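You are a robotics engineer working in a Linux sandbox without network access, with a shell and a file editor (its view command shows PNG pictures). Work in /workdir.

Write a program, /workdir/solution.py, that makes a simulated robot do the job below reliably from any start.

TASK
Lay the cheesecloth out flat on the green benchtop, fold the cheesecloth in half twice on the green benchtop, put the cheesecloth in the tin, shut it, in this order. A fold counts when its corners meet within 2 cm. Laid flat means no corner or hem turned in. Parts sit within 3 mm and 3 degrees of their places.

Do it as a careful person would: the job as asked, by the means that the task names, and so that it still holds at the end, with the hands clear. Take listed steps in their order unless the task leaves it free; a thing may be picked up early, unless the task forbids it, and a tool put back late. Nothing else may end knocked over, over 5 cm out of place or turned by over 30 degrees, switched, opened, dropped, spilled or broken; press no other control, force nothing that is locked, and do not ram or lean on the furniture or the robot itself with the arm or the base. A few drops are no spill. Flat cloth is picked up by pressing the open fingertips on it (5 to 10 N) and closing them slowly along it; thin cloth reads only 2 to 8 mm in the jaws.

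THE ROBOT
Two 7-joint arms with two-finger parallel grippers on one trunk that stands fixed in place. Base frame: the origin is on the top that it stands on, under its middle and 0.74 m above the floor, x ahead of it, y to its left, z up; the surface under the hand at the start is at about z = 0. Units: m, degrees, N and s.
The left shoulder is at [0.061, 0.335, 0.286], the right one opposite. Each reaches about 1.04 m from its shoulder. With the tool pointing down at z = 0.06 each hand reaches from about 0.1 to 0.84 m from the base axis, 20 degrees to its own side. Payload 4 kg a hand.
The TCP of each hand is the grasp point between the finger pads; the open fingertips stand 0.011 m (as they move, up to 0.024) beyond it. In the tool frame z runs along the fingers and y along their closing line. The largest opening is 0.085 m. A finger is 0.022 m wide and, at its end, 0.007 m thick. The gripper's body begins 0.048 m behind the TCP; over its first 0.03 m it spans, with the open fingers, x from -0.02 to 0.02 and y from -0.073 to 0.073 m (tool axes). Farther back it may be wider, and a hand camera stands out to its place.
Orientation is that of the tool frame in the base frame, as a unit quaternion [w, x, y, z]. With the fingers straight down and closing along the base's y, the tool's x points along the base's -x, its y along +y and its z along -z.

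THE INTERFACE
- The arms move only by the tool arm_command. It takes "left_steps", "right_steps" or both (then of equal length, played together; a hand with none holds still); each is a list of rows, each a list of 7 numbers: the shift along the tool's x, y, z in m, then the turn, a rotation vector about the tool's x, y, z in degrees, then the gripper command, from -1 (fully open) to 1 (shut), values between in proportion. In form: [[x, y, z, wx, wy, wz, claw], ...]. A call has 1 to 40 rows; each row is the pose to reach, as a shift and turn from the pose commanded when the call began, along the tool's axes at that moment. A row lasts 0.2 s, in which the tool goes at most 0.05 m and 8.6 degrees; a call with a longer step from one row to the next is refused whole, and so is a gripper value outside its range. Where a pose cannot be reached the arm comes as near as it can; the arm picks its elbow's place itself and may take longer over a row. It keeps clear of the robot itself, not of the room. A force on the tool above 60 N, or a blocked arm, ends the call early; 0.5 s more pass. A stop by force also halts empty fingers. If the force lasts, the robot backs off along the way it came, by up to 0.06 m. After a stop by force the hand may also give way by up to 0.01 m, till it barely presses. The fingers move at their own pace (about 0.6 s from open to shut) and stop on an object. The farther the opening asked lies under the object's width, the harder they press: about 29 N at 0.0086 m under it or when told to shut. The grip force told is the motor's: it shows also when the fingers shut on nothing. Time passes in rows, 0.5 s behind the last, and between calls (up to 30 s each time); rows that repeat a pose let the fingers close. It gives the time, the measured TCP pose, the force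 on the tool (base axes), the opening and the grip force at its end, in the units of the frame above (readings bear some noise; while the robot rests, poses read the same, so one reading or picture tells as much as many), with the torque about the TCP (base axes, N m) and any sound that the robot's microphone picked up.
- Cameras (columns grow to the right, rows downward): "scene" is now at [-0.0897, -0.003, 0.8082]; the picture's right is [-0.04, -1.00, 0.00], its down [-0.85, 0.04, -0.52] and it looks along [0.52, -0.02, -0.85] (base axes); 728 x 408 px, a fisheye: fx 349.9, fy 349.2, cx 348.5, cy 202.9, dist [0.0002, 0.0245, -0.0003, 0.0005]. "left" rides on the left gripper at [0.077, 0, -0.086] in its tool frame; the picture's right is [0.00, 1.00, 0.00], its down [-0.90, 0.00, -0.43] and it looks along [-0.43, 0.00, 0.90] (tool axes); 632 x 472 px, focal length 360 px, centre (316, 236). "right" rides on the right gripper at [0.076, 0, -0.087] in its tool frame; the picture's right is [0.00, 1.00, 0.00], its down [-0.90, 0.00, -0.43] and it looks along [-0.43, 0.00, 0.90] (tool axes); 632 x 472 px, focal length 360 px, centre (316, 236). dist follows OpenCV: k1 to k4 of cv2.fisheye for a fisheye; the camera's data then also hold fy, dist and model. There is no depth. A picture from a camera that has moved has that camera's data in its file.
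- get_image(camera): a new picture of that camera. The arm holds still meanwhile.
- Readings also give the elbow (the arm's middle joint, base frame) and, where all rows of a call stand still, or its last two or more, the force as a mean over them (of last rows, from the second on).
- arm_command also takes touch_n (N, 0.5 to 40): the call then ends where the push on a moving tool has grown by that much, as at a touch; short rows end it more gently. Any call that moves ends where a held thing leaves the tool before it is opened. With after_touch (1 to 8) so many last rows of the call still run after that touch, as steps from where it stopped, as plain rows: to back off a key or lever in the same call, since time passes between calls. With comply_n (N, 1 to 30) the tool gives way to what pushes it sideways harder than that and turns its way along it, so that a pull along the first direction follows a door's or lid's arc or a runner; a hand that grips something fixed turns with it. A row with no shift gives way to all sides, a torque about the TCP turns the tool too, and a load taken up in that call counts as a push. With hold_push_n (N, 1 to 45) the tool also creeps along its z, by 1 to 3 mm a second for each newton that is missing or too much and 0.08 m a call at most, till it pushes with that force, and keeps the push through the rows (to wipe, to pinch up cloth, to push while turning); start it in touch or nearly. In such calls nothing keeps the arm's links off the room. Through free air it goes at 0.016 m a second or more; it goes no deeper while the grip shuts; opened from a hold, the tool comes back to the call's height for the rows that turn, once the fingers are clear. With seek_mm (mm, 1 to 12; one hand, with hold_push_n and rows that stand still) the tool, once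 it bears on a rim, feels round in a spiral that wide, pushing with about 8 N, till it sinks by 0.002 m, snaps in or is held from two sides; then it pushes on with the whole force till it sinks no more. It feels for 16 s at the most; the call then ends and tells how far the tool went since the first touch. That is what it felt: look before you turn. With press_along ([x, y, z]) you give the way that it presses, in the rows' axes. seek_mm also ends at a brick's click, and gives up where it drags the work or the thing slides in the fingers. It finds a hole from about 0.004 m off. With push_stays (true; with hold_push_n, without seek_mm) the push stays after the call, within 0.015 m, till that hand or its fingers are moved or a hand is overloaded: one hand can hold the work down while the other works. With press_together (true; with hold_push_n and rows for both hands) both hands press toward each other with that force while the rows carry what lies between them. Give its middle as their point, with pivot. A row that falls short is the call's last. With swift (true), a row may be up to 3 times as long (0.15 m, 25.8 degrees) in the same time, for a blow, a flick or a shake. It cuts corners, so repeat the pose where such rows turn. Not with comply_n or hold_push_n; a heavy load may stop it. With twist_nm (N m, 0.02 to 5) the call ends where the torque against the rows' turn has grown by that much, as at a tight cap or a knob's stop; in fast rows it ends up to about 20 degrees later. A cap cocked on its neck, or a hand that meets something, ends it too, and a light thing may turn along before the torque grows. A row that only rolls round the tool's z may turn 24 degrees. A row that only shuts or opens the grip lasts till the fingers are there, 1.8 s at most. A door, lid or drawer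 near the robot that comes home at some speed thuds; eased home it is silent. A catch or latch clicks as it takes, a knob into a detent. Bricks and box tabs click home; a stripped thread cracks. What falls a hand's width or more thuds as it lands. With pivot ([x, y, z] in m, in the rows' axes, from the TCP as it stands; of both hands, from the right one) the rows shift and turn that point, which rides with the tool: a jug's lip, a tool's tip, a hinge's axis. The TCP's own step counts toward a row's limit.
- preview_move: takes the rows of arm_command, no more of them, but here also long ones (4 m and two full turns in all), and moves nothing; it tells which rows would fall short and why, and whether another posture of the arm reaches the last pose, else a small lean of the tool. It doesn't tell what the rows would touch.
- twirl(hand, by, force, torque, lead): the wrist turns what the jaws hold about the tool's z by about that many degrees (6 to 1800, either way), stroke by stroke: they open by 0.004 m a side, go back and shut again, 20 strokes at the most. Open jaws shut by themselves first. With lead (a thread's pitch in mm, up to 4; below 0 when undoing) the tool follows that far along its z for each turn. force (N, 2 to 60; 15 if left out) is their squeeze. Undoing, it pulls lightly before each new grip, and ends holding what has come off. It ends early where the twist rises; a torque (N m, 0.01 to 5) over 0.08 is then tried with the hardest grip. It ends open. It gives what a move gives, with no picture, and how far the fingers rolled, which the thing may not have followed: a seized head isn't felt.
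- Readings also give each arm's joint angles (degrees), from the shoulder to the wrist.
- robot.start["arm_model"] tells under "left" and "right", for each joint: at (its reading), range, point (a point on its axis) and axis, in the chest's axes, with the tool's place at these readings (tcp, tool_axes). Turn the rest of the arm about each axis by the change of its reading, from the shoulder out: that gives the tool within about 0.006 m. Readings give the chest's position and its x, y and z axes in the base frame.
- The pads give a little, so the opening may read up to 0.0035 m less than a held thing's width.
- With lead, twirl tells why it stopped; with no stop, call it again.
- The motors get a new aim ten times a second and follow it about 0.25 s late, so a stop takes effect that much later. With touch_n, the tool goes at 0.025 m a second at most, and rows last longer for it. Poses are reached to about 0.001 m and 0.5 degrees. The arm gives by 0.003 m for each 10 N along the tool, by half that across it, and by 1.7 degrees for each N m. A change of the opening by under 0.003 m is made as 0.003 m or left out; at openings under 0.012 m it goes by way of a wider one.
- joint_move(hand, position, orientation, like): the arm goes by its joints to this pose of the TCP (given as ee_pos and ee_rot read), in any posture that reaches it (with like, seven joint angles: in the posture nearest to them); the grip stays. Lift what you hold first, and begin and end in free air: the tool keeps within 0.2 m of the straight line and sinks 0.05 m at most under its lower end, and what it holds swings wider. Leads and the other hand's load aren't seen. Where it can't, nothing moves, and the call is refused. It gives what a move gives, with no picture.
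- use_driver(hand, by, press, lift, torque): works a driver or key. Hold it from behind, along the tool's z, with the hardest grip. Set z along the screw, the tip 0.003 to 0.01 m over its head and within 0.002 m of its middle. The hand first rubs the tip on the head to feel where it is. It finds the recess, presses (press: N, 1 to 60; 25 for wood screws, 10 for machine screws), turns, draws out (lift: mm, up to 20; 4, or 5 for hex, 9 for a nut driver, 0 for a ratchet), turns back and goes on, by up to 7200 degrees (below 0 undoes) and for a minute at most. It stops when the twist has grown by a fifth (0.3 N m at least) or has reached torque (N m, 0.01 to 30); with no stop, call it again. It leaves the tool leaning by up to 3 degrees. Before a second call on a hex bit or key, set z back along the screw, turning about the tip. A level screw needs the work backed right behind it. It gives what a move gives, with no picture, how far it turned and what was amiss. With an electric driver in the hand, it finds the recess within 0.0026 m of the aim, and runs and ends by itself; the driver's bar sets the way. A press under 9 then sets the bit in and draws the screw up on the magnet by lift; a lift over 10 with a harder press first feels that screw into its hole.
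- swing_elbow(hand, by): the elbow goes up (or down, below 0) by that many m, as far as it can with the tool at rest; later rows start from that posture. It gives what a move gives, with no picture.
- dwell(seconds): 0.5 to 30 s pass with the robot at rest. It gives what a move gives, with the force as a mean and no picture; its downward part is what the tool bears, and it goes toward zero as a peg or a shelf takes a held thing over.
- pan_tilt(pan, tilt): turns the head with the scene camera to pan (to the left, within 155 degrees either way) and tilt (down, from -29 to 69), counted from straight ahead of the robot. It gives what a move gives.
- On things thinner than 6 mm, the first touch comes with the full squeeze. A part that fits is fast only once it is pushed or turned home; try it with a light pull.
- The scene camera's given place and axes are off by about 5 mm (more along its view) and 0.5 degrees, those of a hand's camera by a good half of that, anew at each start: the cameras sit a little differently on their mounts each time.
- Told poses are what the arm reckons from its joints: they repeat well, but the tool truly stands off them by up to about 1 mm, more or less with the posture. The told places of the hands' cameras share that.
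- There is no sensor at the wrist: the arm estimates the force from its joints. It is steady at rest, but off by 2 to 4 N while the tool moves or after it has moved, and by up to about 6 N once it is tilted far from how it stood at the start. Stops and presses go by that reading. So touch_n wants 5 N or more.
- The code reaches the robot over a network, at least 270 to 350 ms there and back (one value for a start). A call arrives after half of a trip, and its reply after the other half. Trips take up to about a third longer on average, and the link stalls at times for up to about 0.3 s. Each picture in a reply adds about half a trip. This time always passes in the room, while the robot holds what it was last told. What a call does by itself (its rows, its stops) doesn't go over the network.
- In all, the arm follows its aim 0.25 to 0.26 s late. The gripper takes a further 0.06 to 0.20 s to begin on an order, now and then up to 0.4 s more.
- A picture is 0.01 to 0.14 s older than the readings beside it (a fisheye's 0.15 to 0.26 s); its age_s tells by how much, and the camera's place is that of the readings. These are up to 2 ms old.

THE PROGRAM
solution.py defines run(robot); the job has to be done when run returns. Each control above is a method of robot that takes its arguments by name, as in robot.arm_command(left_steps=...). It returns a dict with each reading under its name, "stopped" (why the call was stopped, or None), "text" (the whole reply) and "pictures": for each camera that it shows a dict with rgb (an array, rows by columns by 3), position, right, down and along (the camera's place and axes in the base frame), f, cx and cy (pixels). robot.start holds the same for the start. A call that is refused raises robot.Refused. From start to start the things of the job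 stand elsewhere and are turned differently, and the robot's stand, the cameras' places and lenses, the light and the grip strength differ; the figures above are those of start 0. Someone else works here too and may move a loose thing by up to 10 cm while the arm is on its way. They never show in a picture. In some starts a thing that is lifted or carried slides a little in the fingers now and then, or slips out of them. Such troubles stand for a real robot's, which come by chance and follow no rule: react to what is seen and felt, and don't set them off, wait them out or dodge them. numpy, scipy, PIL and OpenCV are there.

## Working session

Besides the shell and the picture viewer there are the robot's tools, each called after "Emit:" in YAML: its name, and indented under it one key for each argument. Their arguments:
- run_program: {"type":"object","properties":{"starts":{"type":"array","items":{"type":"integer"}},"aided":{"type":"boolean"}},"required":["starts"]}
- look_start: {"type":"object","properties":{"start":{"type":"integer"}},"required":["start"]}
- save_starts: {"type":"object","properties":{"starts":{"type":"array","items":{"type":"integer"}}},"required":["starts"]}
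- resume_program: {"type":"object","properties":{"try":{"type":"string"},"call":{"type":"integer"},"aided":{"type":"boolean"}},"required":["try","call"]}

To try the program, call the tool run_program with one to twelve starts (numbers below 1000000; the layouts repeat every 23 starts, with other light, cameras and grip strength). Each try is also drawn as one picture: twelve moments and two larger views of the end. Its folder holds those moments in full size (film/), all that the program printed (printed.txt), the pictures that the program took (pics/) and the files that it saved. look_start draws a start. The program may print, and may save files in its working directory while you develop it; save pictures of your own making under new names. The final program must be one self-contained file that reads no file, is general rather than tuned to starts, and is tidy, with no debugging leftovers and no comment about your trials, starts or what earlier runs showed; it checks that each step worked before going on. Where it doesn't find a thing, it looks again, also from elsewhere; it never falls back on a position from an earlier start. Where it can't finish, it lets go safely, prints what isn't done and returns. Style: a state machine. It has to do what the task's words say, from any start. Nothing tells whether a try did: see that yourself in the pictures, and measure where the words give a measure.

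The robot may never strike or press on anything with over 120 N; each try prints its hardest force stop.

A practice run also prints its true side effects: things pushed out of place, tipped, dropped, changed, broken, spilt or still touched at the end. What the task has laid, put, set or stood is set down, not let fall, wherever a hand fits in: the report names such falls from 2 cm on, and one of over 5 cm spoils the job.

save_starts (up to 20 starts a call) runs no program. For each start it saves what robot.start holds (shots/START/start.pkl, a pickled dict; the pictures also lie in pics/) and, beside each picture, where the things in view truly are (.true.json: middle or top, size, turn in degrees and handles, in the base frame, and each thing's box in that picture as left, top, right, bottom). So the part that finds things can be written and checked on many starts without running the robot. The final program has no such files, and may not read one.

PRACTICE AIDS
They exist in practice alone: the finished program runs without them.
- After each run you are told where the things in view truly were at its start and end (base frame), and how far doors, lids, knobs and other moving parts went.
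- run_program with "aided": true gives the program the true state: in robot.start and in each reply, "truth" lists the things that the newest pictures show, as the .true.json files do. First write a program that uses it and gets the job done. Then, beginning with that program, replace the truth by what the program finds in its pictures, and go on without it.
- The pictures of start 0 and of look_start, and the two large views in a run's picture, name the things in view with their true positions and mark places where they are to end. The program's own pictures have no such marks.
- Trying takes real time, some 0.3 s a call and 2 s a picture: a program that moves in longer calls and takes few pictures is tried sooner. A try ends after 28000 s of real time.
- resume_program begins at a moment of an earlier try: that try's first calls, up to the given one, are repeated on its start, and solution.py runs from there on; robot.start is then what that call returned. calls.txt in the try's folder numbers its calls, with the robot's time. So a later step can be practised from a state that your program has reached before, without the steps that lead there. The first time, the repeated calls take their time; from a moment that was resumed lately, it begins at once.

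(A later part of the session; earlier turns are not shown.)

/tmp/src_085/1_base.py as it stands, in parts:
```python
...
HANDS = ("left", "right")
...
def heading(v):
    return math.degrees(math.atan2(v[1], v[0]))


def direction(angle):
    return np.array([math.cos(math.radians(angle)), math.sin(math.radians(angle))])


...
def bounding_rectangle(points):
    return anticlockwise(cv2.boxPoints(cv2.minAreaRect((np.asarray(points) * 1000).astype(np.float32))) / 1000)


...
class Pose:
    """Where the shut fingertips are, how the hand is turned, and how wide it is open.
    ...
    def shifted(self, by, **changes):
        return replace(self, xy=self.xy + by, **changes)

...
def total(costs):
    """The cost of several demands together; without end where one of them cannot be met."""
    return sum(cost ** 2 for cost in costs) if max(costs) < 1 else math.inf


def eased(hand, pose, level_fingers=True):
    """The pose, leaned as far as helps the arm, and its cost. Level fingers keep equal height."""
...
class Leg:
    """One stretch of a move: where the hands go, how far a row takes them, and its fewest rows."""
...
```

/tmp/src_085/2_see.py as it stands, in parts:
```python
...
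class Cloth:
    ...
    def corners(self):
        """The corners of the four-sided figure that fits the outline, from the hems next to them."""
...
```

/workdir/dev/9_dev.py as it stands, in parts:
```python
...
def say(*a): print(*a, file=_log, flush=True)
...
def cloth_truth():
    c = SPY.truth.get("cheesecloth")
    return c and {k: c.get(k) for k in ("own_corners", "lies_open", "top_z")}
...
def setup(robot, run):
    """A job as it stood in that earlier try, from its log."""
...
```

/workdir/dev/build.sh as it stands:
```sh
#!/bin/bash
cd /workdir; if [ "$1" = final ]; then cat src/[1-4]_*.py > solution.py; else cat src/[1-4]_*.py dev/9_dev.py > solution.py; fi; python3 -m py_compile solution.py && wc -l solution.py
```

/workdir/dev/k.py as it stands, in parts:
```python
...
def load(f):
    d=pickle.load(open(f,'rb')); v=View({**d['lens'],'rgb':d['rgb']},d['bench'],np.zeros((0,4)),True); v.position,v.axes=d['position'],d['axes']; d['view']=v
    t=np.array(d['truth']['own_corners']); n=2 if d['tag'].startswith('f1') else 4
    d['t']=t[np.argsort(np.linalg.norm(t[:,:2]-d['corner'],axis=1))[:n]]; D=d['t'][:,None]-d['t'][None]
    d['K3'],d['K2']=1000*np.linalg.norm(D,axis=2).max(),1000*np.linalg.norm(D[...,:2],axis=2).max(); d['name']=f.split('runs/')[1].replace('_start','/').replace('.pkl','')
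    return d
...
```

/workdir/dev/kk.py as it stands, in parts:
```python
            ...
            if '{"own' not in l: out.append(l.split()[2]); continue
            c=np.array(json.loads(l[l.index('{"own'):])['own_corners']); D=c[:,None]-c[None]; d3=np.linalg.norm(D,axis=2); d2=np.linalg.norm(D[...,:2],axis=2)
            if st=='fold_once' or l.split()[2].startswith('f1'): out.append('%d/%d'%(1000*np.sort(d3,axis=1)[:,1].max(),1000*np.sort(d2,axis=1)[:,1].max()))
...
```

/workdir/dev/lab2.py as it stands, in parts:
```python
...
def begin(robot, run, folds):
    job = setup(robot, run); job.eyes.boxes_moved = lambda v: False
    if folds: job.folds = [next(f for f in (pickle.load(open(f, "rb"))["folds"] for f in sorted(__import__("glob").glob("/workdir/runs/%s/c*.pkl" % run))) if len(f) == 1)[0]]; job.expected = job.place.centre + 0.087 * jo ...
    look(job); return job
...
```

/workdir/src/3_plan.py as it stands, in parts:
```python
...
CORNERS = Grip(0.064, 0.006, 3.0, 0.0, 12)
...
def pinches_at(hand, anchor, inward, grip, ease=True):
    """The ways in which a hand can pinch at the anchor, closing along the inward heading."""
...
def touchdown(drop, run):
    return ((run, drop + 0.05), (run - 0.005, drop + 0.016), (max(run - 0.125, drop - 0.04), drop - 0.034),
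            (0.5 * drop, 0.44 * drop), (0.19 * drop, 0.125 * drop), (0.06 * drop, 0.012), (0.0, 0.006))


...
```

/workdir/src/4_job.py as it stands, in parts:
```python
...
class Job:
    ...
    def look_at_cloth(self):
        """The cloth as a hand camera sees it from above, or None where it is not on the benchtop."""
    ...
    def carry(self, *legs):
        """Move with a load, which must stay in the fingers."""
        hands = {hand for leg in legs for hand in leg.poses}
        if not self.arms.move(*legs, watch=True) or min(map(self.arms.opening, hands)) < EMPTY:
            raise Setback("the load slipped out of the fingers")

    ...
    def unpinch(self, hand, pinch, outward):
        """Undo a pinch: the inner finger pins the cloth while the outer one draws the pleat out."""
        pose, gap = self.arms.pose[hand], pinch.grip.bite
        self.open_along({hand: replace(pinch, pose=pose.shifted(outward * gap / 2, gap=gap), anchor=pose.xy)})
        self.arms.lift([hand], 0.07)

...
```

```bash
cd /workdir; cat > dev/variant.py <<'E'
def _K():
    c = np.array(cloth_truth()["own_corners"]); D = c[:, None] - c[None]; return "K%d/%d" % (1000 * np.linalg.norm(D, axis=2).max(), 1000 * np.linalg.norm(D[..., :2], axis=2).max())
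def hang(job, bite, shake=False):
    arms = job.arms; loose = sum(job.folds); corners = job.corners
    corner = min(corners, key=lambda q: q @ loose); inward = heading(corners.mean(axis=0) - corner); way = -direction(inward)
    grip = replace(CORNERS, bite=bite); drop = 0.2475 - bite; anchor = corner - bite * way
    options = []
    for hand in HANDS:
        for pinch in pinches_at(hand, anchor, inward, grip):
            run = drop + 0.06
            path = [eased(hand, Pose(anchor - (back - 0.08) * way, z + 0.004, pinch.pose.yaw, 0.0), z < 0.1) for back, z in touchdown(drop, run)]
            options.append((total([pinch.cost] + [c for c, _ in path]), hand, pinch, [p for _, p in path]))
    cost, hand, pinch, path = min(options, key=lambda o: o[0]); say("  NOTE hang", bite, cost, _K())
    job.pinch({hand: pinch}); held = arms.pose[hand]
    job.carry(Leg({hand: held.shifted(-0.04 * way, z=path[0].z / 2)}, 0.02), Leg({hand: path[0]}, 0.02), Leg({hand: path[0]}, rows=5)); say("  NOTE hanging", _K(), cloth_truth())
    job.carry(*(Leg({hand: p}, 0.02) for p in path[1:])); say("  NOTE down", _K())
    job.unpinch(hand, pinch, way); say("  NOTE released", _K())
    job.expected = anchor + 0.08 * way - (0.124 - bite) * way, heading(job.folds[1])
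def experiment(robot):
    run = "087_start20"; d = pickle.load(open(sorted(f for f in __import__("glob").glob("/workdir/runs/%s/c*.pkl" % run) if len(pickle.load(open(f, "rb"))["folds"]) == 2)[0], "rb"))
    job = setup(robot, run); job.folds = d["folds"]; job.expected = d["outline"].mean(axis=0), heading(job.folds[1])
    for k in range(3):
        job.cloth = job.look_at_cloth(); job.corners = bounding_rectangle(job.cloth.outline)
        if k < 2: hang(job, (0.04, 0.04)[k])
E
dev/build.sh
```

```text
1949 solution.py
```

Emit:
resume_program:
  try: "087_start20"
  call: 86
  aided: true

```text
start 20: the program ran to its end; ended at 292 s after 27 calls; force stops 0; side effects: none; picture: runs/092_start20/film.png
truly, at the start (base frame, m): cheesecloth middle [0.378, -0.06, 0.019], its own corners [[0.314, -0.133, 0.001], [0.323, -0.014, 0.001], [0.33, -0.003, 0.013], [0.453, -0.162, 0.001]], 26% lying open; green benchtop top [0.28, -0.05, 0.0], turned -90.0 degrees; cloth tin top [0.365, 0.315, 0.004], turned -86.0 degrees; tin middle [0.365, 0.315, 0.023], turned -86.0 degrees; blue tin lid middle [0.378, -0.471, 0.022], turned 28.0 degrees
truly, at the end (base frame, m): cheesecloth middle [0.423, -0.015, 0.014], its own corners [[0.315, -0.012, 0.001], [0.331, -0.043, 0.017], [0.329, -0.061, 0.005], [0.304, -0.012, 0.001]], 22% lying open; green benchtop top [0.28, -0.05, 0.0], turned -90.0 degrees; cloth tin top [0.365, 0.315, 0.004], turned -86.0 degrees; tin middle [0.365, 0.315, 0.023], turned -86.0 degrees; blue tin lid middle [0.378, -0.471, 0.022], turned 28.0 degrees
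```

```bash
cd /workdir; grep -hE "NOTE|OPENING|TRUE|CRASH|Error|Setback" runs/092_*/log.txt | cut -c1-200; cat > dev/vs.py <<'E'
import cv2,glob,numpy as np,sys
fs=[f for r in sys.argv[1].split(',') for f in sorted(glob.glob('/workdir/runs/%s*/v*.png'%r))]; W=int(sys.argv[2]); N=int(sys.argv[3])
ims=[cv2.resize(np.uint8(np.clip((np.float32(cv2.imread(f)[110:-110,110:-110])-60)*1.6,0,255)),(W,W)) for f in fs]; ims+=[ims[0]*0]*(-len(ims)%N)
cv2.imwrite('/tmp/m.png',np.vstack([np.hstack(ims[k:k+N]) for k in range(0,len(ims),N)]))
E
python3 dev/vs.py 092 400 3
```

```text
  TRUE {"own_corners": [[0.23, -0.235, 0.001], [0.277, -0.163, 0.007], [0.224, -0.239, 0.005], [0.234, -0.235, 0.003]], "lies_open": 0.26, "top_z": 0.026}
  NOTE hang 0.04 0.0 K92/92
  OPENING 3.7
  NOTE hanging K38/38 {'own_corners': [[0.233, -0.153, 0.054], [0.235, -0.191, 0.056], [0.251, -0.168, 0.045], [0.233, -0.154, 0.047]], 'lies_open': 0.1, 'top_z': 0.277}
  NOTE down K40/40
  NOTE released K39/39
  TRUE {"own_corners": [[0.273, -0.093, 0.001], [0.27, -0.116, 0.006], [0.27, -0.132, 0.003], [0.262, -0.105, 0.001]], "lies_open": 0.23, "top_z": 0.073}
  NOTE hang 0.04 0.0 K39/39
  OPENING 4.8
  NOTE hanging K55/55 {'own_corners': [[0.243, -0.09, 0.054], [0.276, -0.127, 0.054], [0.297, -0.1, 0.044], [0.242, -0.092, 0.045]], 'lies_open': 0.11, 'top_z': 0.274}
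  NOTE down K55/55
  NOTE released K55/55
  TRUE {"own_corners": [[0.315, -0.012, 0.001], [0.331, -0.043, 0.017], [0.329, -0.061, 0.005], [0.304, -0.012, 0.001]], "lies_open": 0.22, "top_z": 0.042}
```

View /tmp/m.png

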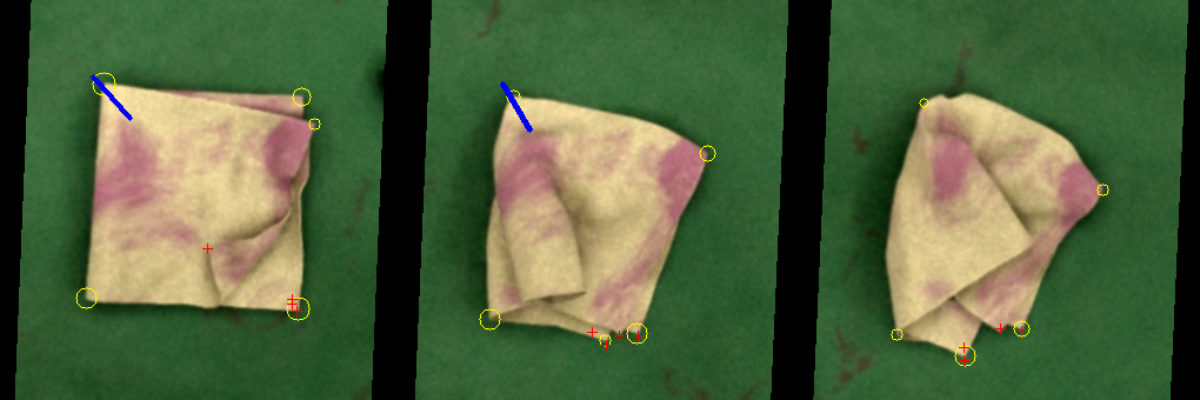

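```bash
cd /workdir; wc -l src/*; cat src/1_base.py
```

```text
  441 src/1_base.py
  480 src/2_see.py
  415 src/3_plan.py
  485 src/4_job.py
 1821 total
"""Lay the cheesecloth flat, fold it in half twice, put it in the tin and shut the tin.

The job is a state machine (class Job). Every state looks, acts, looks again and names the
next state from what it saw. Lengths are in metres and angles in degrees, in the base frame.
"""
import itertools
import math
import re
from collections import Counter
from contextlib import suppress
from dataclasses import dataclass, replace

import cv2
import numpy as np
from scipy.optimize import least_squares
from scipy.spatial.transform import Rotation

# The things
CLOTH = 0.35
TIN, TIN_RIM, TIN_FLOOR = 0.244, 0.045, 0.004
LID, LID_PLATE, LID_PLUG = 0.248, 0.011, 0.008
KNOB = 0.036

# The robot
HANDS = ("left", "right")
SIDE = {"left": 1.0, "right": -1.0}
SHOULDER = {hand: np.array([0.06, 0.33 * SIDE[hand], 0.286]) for hand in HANDS}
UPPER_ARM, FOREARM, HAND_LENGTH = 0.421, 0.314, 0.333
FINGERTIP = 0.024
WIDE = 0.085
CAMERA_MOUNT = np.array([0.077, 0.0, -0.086])
CAMERA_LEAN = 12.5
FINGER_ROW = 0.595
# Balls that cover a hand (tool axes, from the fingertips) and the fixed posts: x, y, z, radius
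HAND_BALLS = np.array([[0, 0.04, -0.08, 0.03], [0, -0.04, -0.08, 0.03], [0, 0, -0.14, 0.045],
                       [0.08, 0, -0.115, 0.03], [0, 0, -0.23, 0.05], [0, 0, -0.33, 0.055]])
POST_BALLS = np.array([[-0.11 * z, 0, z, 0.06] for z in np.arange(0, 0.7, 0.04)]
                      + [[*SHOULDER[hand][:2], z, 0.055] for hand in HANDS for z in np.arange(0, 0.33, 0.04)])


class Setback(Exception):
    """A step did not go as planned; the job looks again and carries on."""


class Lost(Setback):
    """A thing is not where it was last seen."""


class Stuck(Exception):
    """The job cannot be finished."""


# ---------------------------------------------------------------- plane geometry

def length(v):
    return float(np.linalg.norm(v))


def unit(v):
    return np.asarray(v, float) / (length(v) + 1e-12)


def heading(v):
    return math.degrees(math.atan2(v[1], v[0]))


def direction(angle):
    return np.array([math.cos(math.radians(angle)), math.sin(math.radians(angle))])


def leftward(v):
    return np.array([-v[1], v[0]])


def wrap(angle, period=360.0):
    return (angle + period / 2) % period - period / 2


def ramp(value, good, bad):
    """0 at or beyond the good value, 1 at the bad one, and more past it."""
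    return max(0.0, (value - good) / (bad - good))


def square(centre, yaw, size):
    return np.array([centre + direction(yaw + 45 + 90 * k) * size / math.sqrt(2) for k in range(4)])


def sides(polygon):
    return zip(polygon, np.roll(polygon, -1, axis=0))


def depth_inside(polygon, points):
    """How far the points lie inside a convex anticlockwise polygon; below 0 outside it."""
    return np.min([(np.asarray(points) - a) @ leftward(unit(b - a)) for a, b in sides(polygon)], axis=0)


def clearance(first, second):
    """The gap between two convex anticlockwise polygons; below 0 where they overlap."""
    return max(-((other - a) @ leftward(unit(b - a))).max()
               for one, other in ((first, second), (second, first)) for a, b in sides(one))


def anticlockwise(polygon):
    polygon = np.asarray(polygon, float)
    return polygon if cv2.contourArea(polygon.astype(np.float32), True) > 0 else polygon[::-1]


def bounding_rectangle(points):
    return anticlockwise(cv2.boxPoints(cv2.minAreaRect((np.asarray(points) * 1000).astype(np.float32))) / 1000)


@dataclass
class Box:
    """The tin or the lid: a square, with the height and the slope of its top."""
    centre: np.ndarray
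    yaw: float
    size: float
    z: float
    slope: tuple = (0.0, 0.0)

    def outline(self, margin=0.0):
        return square(self.centre, self.yaw, self.size + 2 * margin)

    def tilt(self):
        return math.degrees(math.atan(length(self.slope)))


# ---------------------------------------------------------------- poses and reach

@dataclass
class Pose:
    """Where the shut fingertips are, how the hand is turned, and how wide it is open.

    The fingers close across yaw and the camera looks toward it. The wrist leans toward
    the lean vector, by its length in degrees.
    """
    xy: np.ndarray
    z: float
    yaw: float
    gap: float
    lean: tuple = (0.0, 0.0)

    def but(self, **changes):
        return replace(self, **changes)

    def shifted(self, by, **changes):
        return replace(self, xy=self.xy + by, **changes)

    def axes(self):
        cos, sin = direction(self.yaw)
        tip_over = cv2.Rodrigues(np.radians([-self.lean[1], self.lean[0], 0.0]))[0]
        return tip_over @ np.array([[-cos, -sin, 0], [-sin, cos, 0], [0, 0, -1]])

    def tip(self):
        return np.array([*self.xy, self.z])

    def tcp(self):
        return self.tip() - FINGERTIP * self.axes()[:, 2]

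    def wrist(self):
        return self.tip() - HAND_LENGTH * self.axes()[:, 2]

    def balls(self):
        return np.column_stack([self.tip() + HAND_BALLS[:, :3] @ self.axes().T, HAND_BALLS[:, 3]])


def retreat(gap):
    """How far the fingertips draw back as they open."""
    return 0.013 * (gap / WIDE) ** 2.3


def between(start, end, share, pivot=None):
    """The pose at that share of the way: on a line, or on an arc round the pivot."""
    def mix(a, b):
        return np.asarray(a, float) * (1 - share) + np.asarray(b, float) * share
    xy = mix(start.xy, end.xy)
    if pivot is not None:
        a, b = start.xy - pivot, end.xy - pivot
        xy = pivot + mix(length(a), length(b)) * direction(mix(heading(a), heading(b)))
    return Pose(xy, float(mix(start.z, end.z)), float(mix(start.yaw, end.yaw)), end.gap, mix(start.lean, end.lean))


def easiest_yaw(hand, xy):
    """The yaw that puts the last joint in the middle of its range."""
    return heading(xy - SHOULDER[hand][:2]) - 180


def yaw_choices(hand, xy, yaw, period):
    """All yaws within the last joint's range that equal this one up to the period."""
    middle = easiest_yaw(hand, xy)
    first = middle - 170 + (yaw - middle + 170) % period
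    return list(np.arange(first, middle + 170, period))


def elbow_of(hand, wrist):
    """Where the elbow is when it stands as high as it can."""
    reach = wrist - SHOULDER[hand]
    span, radius = length(reach), length(reach[:2])
    cos = (UPPER_ARM ** 2 + span ** 2 - FOREARM ** 2) / (2 * UPPER_ARM * span)
    pitch = math.atan2(reach[2], radius) + math.acos(max(-1.0, min(1.0, cos)))
    return SHOULDER[hand] + UPPER_ARM * np.array([*(unit(reach[:2]) * math.cos(pitch)), math.sin(pitch)])


def angle_between(first, second):
    return math.degrees(math.acos(np.clip(unit(first) @ unit(second), -1, 1)))


def plain_posture(hand, pose):
    """The joint angles for a pose with the elbow up and the arm in one upright plane."""
    wrist = pose.wrist()
    elbow, out = elbow_of(hand, wrist), unit(wrist[:2] - SHOULDER[hand][:2])
    upper = elbow - SHOULDER[hand]
    return [-SIDE[hand] * heading(out), heading((upper[2], upper[:2] @ out)), 0.0, angle_between(upper, wrist - elbow),
            0.0, angle_between(wrist - elbow, pose.tip() - wrist), SIDE[hand] * float(easiest_yaw(hand, wrist[:2]) - pose.yaw)]


def limb_balls(*joints):
    return np.array([[*point, 0.05] for a, b in zip(joints, joints[1:]) for point in np.linspace(a, b, 10)])


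def ball_gap(first, second):
    apart = np.linalg.norm(first[:, None, :3] - second[None, :, :3], axis=2)
    return float((apart - first[:, None, 3] - second[None, :, 3]).min())


def strain(hand, pose):
    """How hard a pose is for the arm: 0 is easy, and over 1 is out of reach."""
    wrist = pose.wrist()
    reach = wrist - SHOULDER[hand]
    bend = angle_between(wrist - elbow_of(hand, wrist), pose.tip() - wrist)
    roll = abs(pose.yaw - easiest_yaw(hand, wrist[:2]))
    return max(ramp(length(reach), 0.275, 0.25), ramp(length(reach), 0.68, 0.725), ramp(length(reach[:2]), 0.22, 0.12),
               ramp(bend, 104, 115), ramp(roll, 135, 166), ramp(ball_gap(pose.balls(), POST_BALLS), 0.055, 0.02))


def arm_balls(hand, pose):
    return np.vstack([pose.balls(), limb_balls(SHOULDER[hand], elbow_of(hand, pose.wrist()), pose.wrist())])


def crowding(first, second):
    """How near the balls of two arms come to each other: 0 is well apart, and over 1 too near."""
    return ramp(ball_gap(first, second), 0.08, 0.035)


def total(costs):
    """The cost of several demands together; without end where one of them cannot be met."""
    return sum(cost ** 2 for cost in costs) if max(costs) < 1 else math.inf


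def eased(hand, pose, level_fingers=True):
    """The pose, leaned as far as helps the arm, and its cost. Level fingers keep equal height."""
    best = strain(hand, pose), pose
    way = direction(pose.yaw) if level_fingers else unit(pose.xy - SHOULDER[hand][:2])
    for angle in (5, -5, 10, -10, 15, -15, 20, -20):
        if best[0] <= abs(angle) * 0.015:
            break
        leaned = pose.but(lean=np.add(pose.lean, way * angle))
        cost = strain(hand, leaned) + abs(angle) * 0.015
        if cost < best[0]:
            best = cost, leaned
    return best


def eased_together(poses, stiffness):
    """The poses of one hand or both, leaned with level fingers as far as helps the arms, and the cost of it all.

    The stiffness is the cost of a degree of lean.
    """
    choices = []
    for hand, pose in poses.items():
        leaned = [(angle, pose.but(lean=np.add(pose.lean, direction(pose.yaw) * angle))) for angle in range(-24, 25, 6)]
        rated = [(strain(hand, each) + abs(angle) * stiffness, each) for angle, each in leaned]
        choices.append([(cost, arm_balls(hand, each), each) for cost, each in rated if cost < 1])
    options = []
    for choice in itertools.product(*choices):
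        costs, balls, leaned = zip(*choice)
        options.append((total([*costs, *(crowding(*pair) for pair in itertools.combinations(balls, 2))]), dict(zip(poses, leaned))))
    return min(options, key=lambda option: option[0], default=(math.inf, poses))


def easiest(hand, pose, period, level_fingers=True):
    """The eased pose with the best of the yaws that equal this one up to the period, and its cost."""
    return min((eased(hand, pose.but(yaw=yaw), level_fingers) for yaw in yaw_choices(hand, pose.xy, pose.yaw, period)),
               key=lambda option: option[0])


def viewpoint(hand, target, height, yaw=0.0, period=30.0):
    """The easiest pose from which the hand's camera looks straight down on the target, and its cost."""
    options = []
    for choice, lower in itertools.product(yaw_choices(hand, target, yaw, period), (0.0, 0.05, 0.1)):
        pose = Pose(np.zeros(2), 0.0, choice, WIDE, direction(choice) * CAMERA_LEAN)
        camera = pose.tcp() + pose.axes() @ CAMERA_MOUNT
        pose = pose.but(xy=target - camera[:2], z=height - lower - camera[2])
        options.append((strain(hand, pose) + 6 * lower + abs(choice - easiest_yaw(hand, target)) / 1000, pose))
    return min(options, key=lambda option: option[0])


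def rest_pose(hand, swing=25):
    """Out of the way: swung to its own side by that angle."""
    xy = SHOULDER[hand][:2] + 0.38 * direction(swing * SIDE[hand])
    return Pose(xy, 0.22, easiest_yaw(hand, xy) - 0.6 * swing * SIDE[hand], WIDE)


# ---------------------------------------------------------------- motion

@dataclass
class Leg:
    """One stretch of a move: where the hands go, how far a row takes them, and its fewest rows."""
    poses: dict
    step: float = 0.04
    rows: int = 1
    arc: bool = False


class Arms:
    """Moves the hands and keeps their newest readings."""

    def __init__(self, robot):
        self.robot = robot
        self.gap = {hand: WIDE for hand in HANDS}
        self.take(robot.start)

    def take(self, reading):
        self.reading = reading
        self.pose = {hand: self.measured(hand) for hand in HANDS}

    def frame(self, hand):
        w, x, y, z = self.reading[hand + "_ee_rot"]
        return np.array(self.reading[hand + "_ee_pos"]), Rotation.from_quat([x, y, z, w]).as_matrix()

    def measured(self, hand):
        tcp, axes = self.frame(hand)
        tip = tcp + FINGERTIP * axes[:, 2]
        lean = unit(-axes[:2, 2]) * math.degrees(math.acos(min(1.0, -axes[2, 2])))
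        upright = cv2.Rodrigues(np.radians([lean[1], -lean[0], 0.0]))[0] @ axes
        expected = easiest_yaw(hand, tip[:2]) - SIDE[hand] * self.reading[hand + "_joint angles"][6]
        yaw = expected + wrap(heading(-upright[:2, 0]) - expected)
        return Pose(tip[:2], tip[2], yaw, self.gap[hand], lean)

    def opening(self, hand):
        return self.reading[hand + "_opening"]

    def balls(self, hand):
        pose = self.pose[hand]
        return np.vstack([pose.balls(), limb_balls(SHOULDER[hand], self.reading[hand + "_elbow"], pose.wrist())])

    def all(self, hands=HANDS, **changes):
        return {hand: self.pose[hand].but(**changes) for hand in hands}

    def send(self, path, **options):
        """Play up to 40 rows of poses in one call; returns why it stopped, if it did."""
        steps = {}
        for hand in path[0]:
            tcp, axes = self.frame(hand)
            steps[hand + "_steps"] = [
                [*map(float, axes.T @ (row[hand].tcp() - tcp)),
                 *map(float, Rotation.from_matrix(axes.T @ row[hand].axes()).as_rotvec(degrees=True)),
                 1 - 2 * min(row[hand].gap, WIDE) / WIDE] for row in path]
        reading = self.robot.arm_command(**steps, **options)
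        last = re.search(r"row (\d+)", reading["stopped"] or "")
        done = min(int(last.group(1)), len(path)) if last else len(path)
        self.gap.update({hand: pose.gap for hand, pose in path[done - 1].items()})
        self.take(reading)
        return done, reading["stopped"]

    def rows(self, legs):
        """The legs cut into rows, each with the number of its leg."""
        now = {hand: self.pose[hand] for leg in legs for hand in leg.poses}
        path = []
        for number, leg in enumerate(legs):
            goal = {**now, **leg.poses}
            pivot = {hand: SHOULDER[hand][:2] if leg.arc else None for hand in now}
            count = leg.rows
            for hand in leg.poses:
                way = [between(now[hand], goal[hand], k / 6, pivot[hand]).tcp() for k in range(7)]
                turn = abs(goal[hand].yaw - now[hand].yaw) + length(np.subtract(goal[hand].lean, now[hand].lean))
                far = 6 * np.linalg.norm(np.diff(way, axis=0), axis=1).max()
                count = max(count, math.ceil(far / leg.step - 0.05), math.ceil(turn / 8))
            path += [(number, {hand: between(now[hand], goal[hand], k / count, pivot[hand]) for hand in now})
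                     for k in range(1, count + 1)]
            now = goal
        return path

    def move(self, *legs, touch=None, watch=False, within=0.02):
        """Follow the legs. Returns False where a touch, or with watch a lost load, ended it early."""
        legs = [leg if isinstance(leg, Leg) else Leg(leg) for leg in legs]
        goal = {hand: pose for leg in legs for hand, pose in leg.poses.items()}
        path, hitches = self.rows(legs), 0
        while path:
            done, stopped = self.send([row for _, row in path[:40]], **({"touch_n": touch} if touch else {}))
            lost = bool(stopped) and "left the tool" in stopped
            if stopped and (watch if lost else touch):
                return False
            hitches += bool(stopped)
            if hitches > 3 or (stopped and not lost):
                raise Setback("a move was stopped: " + stopped)
            number, row = path[done - 1]
            path = path[done:]
            if stopped or (path and any(length(row[hand].tip() - self.pose[hand].tip()) > 0.004 for hand in row)):
                hitches += not stopped
                legs = legs[path[0][0] if path else number:]
                path = self.rows(legs)
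        for hand, pose in goal.items():
            if not self.reached(hand, pose, within):
                raise Setback(f"the {hand} hand fell short of its pose")
        return True

    def reached(self, hand, pose, within=0.02):
        return length(pose.tip() - self.pose[hand].tip()) < within and abs(pose.yaw - self.pose[hand].yaw) < 10

    def twisted(self, hand):
        """Whether the arm has strayed from its plain posture, where joints run into their stops."""
        plain = plain_posture(hand, self.pose[hand])
        return abs(self.reading[hand + "_joint angles"][0] - plain[0]) > 30

    def go_by_joints(self, hand, pose):
        x, y, z, w = map(float, Rotation.from_matrix(pose.axes()).as_quat())
        self.take(self.robot.joint_move(hand=hand, position=list(map(float, pose.tcp())), orientation=[w, x, y, z],
                                        like=plain_posture(hand, pose)))

    def travel(self, poses, height=0.13):
        """Go up, across and down to these poses. An arm that is twisted or held up goes by its joints."""
        up = {hand: self.pose[hand].but(z=max(self.pose[hand].z, height)) for hand in poses}
        over = {hand: pose.but(z=max(pose.z, height)) for hand, pose in poses.items()}
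        direct = {hand: pose for hand, pose in over.items() if not self.twisted(hand)}
        if not all(self.reached(hand, pose, 0.005) for hand, pose in over.items()):
            with suppress(Setback):
                self.move(up, Leg({**up, **direct}, step=0.045, arc=True))
        for hand in list(poses) * 2:
            if self.twisted(hand) or not self.reached(hand, over[hand]):
                with suppress(self.robot.Refused):
                    self.go_by_joints(hand, over[hand])
        for hand, pose in over.items():
            if not self.reached(hand, pose, 0.05):
                raise Setback(f"the {hand} arm found no way to its pose")
        if any(pose.z < height or pose.gap != self.gap[hand] for hand, pose in poses.items()):
            self.move(Leg(poses, rows=2), within=0.05)

    def lift(self, hands, by):
        """Straight up; this also takes the give of a press out of the arms."""
        self.move({hand: self.pose[hand].but(z=self.pose[hand].z + by) for hand in hands}, within=1.0)
```

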